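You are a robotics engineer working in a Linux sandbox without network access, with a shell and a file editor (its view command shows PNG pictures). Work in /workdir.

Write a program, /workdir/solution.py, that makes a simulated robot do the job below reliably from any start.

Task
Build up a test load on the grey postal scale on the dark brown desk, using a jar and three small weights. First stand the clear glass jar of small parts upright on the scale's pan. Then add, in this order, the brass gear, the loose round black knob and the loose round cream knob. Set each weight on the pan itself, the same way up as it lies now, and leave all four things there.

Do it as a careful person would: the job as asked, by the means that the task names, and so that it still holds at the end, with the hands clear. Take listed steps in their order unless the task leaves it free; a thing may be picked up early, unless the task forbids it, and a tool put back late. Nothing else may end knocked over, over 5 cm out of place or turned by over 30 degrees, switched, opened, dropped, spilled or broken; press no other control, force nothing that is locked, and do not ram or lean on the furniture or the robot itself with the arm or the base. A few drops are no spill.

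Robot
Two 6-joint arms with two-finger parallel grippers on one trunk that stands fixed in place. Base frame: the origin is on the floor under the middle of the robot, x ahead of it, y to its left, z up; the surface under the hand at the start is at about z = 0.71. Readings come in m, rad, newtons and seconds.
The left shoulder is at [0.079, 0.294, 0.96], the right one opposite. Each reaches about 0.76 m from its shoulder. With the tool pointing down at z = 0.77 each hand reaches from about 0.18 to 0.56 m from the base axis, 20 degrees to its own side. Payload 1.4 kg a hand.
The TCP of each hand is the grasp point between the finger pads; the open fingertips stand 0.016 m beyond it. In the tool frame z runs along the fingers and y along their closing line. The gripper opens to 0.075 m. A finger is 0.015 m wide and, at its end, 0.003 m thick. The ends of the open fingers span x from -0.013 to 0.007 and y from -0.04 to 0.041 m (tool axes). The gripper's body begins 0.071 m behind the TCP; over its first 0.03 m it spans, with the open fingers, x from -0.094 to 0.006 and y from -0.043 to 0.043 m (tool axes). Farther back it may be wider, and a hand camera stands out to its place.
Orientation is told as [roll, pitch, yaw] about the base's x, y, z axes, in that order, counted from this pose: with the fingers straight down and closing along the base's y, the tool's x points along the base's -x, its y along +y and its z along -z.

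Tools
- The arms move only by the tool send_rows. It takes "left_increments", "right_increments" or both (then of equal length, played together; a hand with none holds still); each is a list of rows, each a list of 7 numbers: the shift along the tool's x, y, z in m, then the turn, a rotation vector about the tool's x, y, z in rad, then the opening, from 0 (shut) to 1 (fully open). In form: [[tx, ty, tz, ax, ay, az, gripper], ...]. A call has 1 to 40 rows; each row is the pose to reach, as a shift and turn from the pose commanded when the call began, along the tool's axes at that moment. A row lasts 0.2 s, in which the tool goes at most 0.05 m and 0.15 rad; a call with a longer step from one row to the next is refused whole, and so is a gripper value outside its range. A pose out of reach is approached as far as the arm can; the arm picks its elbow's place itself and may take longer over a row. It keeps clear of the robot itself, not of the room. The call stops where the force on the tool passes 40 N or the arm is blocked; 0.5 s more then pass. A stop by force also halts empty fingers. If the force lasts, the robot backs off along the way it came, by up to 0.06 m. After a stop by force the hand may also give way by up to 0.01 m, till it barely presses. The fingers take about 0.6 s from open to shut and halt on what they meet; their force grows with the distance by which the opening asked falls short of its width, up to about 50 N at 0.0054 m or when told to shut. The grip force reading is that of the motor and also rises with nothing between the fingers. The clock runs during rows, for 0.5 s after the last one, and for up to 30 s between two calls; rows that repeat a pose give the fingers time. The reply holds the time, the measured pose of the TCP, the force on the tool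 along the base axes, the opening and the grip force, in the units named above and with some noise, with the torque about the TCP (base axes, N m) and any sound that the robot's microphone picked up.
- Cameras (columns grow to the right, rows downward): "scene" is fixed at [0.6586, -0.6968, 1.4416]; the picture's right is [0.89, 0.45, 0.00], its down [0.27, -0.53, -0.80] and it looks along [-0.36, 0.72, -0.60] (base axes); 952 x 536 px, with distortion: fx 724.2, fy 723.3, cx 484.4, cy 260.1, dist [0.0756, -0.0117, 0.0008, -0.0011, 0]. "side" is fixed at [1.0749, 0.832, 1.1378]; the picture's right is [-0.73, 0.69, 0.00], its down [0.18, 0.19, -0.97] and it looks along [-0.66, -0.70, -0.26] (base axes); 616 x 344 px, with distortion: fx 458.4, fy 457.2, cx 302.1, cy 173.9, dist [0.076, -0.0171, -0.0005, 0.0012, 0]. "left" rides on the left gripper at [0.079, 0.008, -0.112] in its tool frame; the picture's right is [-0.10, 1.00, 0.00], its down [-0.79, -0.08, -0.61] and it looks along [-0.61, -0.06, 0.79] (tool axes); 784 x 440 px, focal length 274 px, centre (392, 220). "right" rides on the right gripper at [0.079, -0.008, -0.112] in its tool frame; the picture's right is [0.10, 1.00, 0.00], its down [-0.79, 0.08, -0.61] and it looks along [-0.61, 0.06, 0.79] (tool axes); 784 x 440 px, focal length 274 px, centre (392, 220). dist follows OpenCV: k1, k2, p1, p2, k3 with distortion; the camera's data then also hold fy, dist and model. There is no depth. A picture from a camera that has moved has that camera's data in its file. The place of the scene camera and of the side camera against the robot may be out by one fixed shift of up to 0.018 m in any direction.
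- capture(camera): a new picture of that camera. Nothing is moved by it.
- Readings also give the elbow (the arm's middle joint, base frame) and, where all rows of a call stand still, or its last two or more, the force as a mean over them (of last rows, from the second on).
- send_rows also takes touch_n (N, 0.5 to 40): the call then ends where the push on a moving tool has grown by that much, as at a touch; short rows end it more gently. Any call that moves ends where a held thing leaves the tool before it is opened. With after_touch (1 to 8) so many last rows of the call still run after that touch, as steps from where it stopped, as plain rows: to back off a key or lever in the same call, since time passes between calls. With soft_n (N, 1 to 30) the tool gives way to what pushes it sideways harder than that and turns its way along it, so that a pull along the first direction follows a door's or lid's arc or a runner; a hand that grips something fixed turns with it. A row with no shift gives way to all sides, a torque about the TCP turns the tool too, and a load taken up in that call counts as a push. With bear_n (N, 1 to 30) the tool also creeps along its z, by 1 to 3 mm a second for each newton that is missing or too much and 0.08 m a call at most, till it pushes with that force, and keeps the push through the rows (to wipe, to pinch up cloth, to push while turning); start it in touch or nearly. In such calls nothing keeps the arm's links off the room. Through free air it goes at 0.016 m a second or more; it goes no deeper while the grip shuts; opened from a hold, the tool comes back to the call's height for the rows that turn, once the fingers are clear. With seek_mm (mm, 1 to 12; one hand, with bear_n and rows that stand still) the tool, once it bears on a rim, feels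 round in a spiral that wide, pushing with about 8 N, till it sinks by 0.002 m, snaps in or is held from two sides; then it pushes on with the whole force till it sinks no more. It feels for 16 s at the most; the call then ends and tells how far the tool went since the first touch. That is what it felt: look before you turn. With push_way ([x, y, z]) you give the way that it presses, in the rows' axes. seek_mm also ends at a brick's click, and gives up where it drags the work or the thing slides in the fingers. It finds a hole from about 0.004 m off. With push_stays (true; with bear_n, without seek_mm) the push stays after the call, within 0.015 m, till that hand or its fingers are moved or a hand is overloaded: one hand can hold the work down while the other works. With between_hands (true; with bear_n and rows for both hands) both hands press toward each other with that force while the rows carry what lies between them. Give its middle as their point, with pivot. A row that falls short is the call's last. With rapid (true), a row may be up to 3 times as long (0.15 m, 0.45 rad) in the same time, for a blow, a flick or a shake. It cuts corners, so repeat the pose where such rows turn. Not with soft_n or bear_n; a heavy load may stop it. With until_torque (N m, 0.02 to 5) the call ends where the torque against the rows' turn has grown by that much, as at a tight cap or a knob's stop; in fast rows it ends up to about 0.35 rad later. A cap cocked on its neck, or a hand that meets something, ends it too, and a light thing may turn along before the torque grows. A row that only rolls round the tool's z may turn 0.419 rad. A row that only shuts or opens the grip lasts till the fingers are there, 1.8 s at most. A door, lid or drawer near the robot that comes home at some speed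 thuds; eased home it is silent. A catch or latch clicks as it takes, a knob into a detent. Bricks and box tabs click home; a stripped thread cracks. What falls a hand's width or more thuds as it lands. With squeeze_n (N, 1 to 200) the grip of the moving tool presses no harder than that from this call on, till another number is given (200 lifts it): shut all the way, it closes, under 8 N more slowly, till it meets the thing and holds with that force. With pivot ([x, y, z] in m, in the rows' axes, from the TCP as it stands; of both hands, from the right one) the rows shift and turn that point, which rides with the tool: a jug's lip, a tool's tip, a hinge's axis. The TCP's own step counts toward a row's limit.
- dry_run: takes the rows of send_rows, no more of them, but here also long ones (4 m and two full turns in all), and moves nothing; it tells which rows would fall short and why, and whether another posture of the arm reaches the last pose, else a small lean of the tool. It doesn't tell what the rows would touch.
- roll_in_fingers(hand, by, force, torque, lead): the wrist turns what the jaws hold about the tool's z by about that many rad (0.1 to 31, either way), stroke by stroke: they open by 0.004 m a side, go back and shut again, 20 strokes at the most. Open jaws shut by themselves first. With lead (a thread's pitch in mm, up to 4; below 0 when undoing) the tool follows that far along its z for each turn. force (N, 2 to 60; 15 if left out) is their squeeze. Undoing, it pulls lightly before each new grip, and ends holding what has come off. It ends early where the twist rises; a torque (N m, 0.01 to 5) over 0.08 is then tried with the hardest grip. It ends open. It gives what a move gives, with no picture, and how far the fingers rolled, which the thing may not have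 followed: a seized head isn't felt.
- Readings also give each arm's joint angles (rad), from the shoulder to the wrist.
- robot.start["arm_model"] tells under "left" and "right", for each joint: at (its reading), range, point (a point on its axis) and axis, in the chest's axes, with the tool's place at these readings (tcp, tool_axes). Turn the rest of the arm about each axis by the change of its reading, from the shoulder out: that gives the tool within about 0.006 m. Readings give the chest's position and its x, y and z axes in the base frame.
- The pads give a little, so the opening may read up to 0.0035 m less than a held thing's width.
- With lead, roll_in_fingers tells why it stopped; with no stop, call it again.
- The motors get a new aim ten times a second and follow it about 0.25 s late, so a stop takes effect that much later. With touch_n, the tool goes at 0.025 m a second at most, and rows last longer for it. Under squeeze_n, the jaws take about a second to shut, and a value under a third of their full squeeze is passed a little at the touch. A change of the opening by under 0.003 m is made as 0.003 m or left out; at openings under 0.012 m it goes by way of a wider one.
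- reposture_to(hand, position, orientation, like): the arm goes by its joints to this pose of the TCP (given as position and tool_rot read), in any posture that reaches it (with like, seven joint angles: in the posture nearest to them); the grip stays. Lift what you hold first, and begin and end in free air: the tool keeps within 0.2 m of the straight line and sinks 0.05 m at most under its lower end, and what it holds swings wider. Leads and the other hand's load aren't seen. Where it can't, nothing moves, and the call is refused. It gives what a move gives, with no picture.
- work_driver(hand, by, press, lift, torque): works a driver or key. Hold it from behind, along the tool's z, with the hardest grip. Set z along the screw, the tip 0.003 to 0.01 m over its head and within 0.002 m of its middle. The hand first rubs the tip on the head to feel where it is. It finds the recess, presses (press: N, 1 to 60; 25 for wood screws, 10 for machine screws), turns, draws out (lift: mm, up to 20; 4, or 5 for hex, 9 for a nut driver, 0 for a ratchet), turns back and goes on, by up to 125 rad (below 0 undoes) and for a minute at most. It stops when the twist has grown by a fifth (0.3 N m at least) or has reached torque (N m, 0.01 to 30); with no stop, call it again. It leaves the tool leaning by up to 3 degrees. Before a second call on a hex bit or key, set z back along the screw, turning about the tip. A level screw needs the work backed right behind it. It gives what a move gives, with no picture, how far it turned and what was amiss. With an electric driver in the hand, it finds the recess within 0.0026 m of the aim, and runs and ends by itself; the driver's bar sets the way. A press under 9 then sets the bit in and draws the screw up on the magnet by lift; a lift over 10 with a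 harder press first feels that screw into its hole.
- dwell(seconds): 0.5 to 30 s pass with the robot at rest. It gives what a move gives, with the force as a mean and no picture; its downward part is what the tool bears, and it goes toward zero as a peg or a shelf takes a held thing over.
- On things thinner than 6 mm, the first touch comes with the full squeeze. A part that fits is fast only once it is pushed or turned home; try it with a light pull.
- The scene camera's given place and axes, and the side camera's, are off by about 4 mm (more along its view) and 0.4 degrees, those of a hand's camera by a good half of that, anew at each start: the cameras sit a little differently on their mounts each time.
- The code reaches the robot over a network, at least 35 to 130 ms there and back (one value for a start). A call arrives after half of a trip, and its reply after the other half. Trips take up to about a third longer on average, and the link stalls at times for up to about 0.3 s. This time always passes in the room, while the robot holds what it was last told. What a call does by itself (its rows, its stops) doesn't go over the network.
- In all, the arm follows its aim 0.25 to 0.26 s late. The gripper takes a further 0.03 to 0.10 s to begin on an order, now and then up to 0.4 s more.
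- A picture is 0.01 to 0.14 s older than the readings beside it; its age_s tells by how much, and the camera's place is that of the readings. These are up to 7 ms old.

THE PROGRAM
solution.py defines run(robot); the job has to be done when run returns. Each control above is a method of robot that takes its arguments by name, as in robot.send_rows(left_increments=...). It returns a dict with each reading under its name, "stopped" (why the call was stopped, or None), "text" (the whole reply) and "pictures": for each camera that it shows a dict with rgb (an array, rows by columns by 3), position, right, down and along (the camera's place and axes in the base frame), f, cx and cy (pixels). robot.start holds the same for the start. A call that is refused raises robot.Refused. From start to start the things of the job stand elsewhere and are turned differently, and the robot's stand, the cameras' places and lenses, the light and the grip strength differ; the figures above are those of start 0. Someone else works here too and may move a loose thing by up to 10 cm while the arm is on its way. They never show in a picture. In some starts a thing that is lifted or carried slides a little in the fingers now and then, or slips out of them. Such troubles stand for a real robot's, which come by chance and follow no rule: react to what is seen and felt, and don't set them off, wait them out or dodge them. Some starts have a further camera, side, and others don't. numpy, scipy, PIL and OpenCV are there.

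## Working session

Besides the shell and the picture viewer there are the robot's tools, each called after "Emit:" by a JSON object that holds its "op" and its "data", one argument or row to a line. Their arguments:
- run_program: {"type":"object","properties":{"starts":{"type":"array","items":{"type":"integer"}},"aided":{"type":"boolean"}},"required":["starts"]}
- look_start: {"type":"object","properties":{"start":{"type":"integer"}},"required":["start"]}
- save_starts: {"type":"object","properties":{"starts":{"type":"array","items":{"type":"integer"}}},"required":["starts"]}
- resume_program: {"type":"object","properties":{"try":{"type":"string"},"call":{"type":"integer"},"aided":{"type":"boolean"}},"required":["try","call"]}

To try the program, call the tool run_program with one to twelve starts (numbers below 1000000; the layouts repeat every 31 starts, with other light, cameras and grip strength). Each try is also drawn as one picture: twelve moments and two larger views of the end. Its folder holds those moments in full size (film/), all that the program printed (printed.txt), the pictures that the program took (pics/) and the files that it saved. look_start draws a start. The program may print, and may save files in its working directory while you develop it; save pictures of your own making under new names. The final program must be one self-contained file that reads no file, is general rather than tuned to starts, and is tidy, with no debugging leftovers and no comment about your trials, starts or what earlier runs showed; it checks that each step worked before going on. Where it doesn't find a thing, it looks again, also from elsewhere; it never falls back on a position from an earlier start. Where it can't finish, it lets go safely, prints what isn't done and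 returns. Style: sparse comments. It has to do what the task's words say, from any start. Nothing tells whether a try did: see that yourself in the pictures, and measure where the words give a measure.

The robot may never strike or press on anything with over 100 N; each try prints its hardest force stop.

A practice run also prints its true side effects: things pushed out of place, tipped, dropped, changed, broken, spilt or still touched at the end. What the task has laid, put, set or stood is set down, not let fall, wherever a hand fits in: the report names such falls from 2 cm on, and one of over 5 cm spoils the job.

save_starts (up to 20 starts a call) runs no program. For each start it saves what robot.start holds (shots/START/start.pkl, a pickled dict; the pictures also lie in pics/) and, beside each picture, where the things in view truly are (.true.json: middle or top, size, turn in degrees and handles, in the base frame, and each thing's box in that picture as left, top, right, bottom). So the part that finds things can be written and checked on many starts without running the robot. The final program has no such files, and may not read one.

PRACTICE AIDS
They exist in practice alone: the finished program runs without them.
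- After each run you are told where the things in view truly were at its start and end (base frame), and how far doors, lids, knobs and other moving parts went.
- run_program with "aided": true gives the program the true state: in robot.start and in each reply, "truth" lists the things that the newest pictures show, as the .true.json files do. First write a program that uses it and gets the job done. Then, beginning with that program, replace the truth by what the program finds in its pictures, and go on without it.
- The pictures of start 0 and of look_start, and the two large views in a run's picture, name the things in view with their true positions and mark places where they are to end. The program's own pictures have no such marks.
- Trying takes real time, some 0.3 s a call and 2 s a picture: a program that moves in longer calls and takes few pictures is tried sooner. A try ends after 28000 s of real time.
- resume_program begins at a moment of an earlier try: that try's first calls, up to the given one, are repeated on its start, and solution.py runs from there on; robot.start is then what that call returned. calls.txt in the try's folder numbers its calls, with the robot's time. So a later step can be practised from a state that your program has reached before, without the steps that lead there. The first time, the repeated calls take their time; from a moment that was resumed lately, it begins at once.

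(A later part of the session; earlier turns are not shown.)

View /workdir/v/a.jpg

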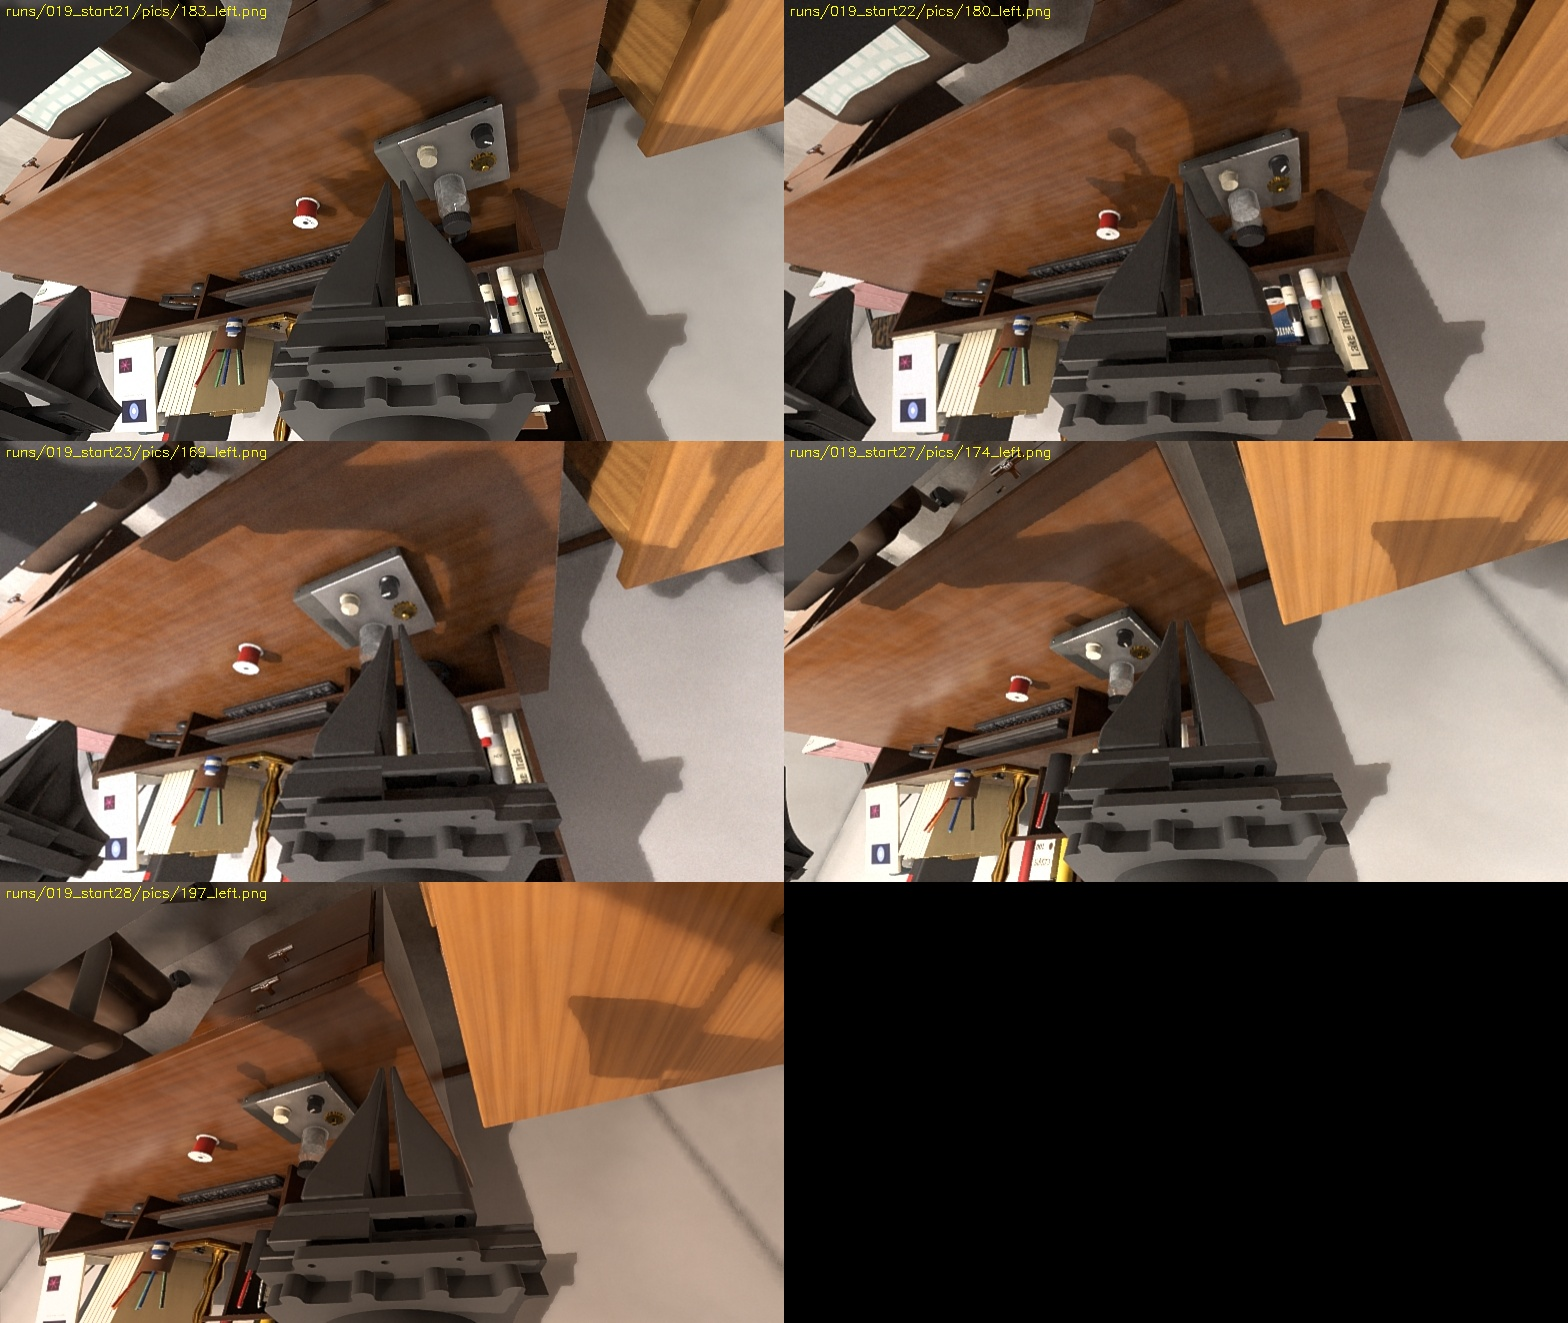

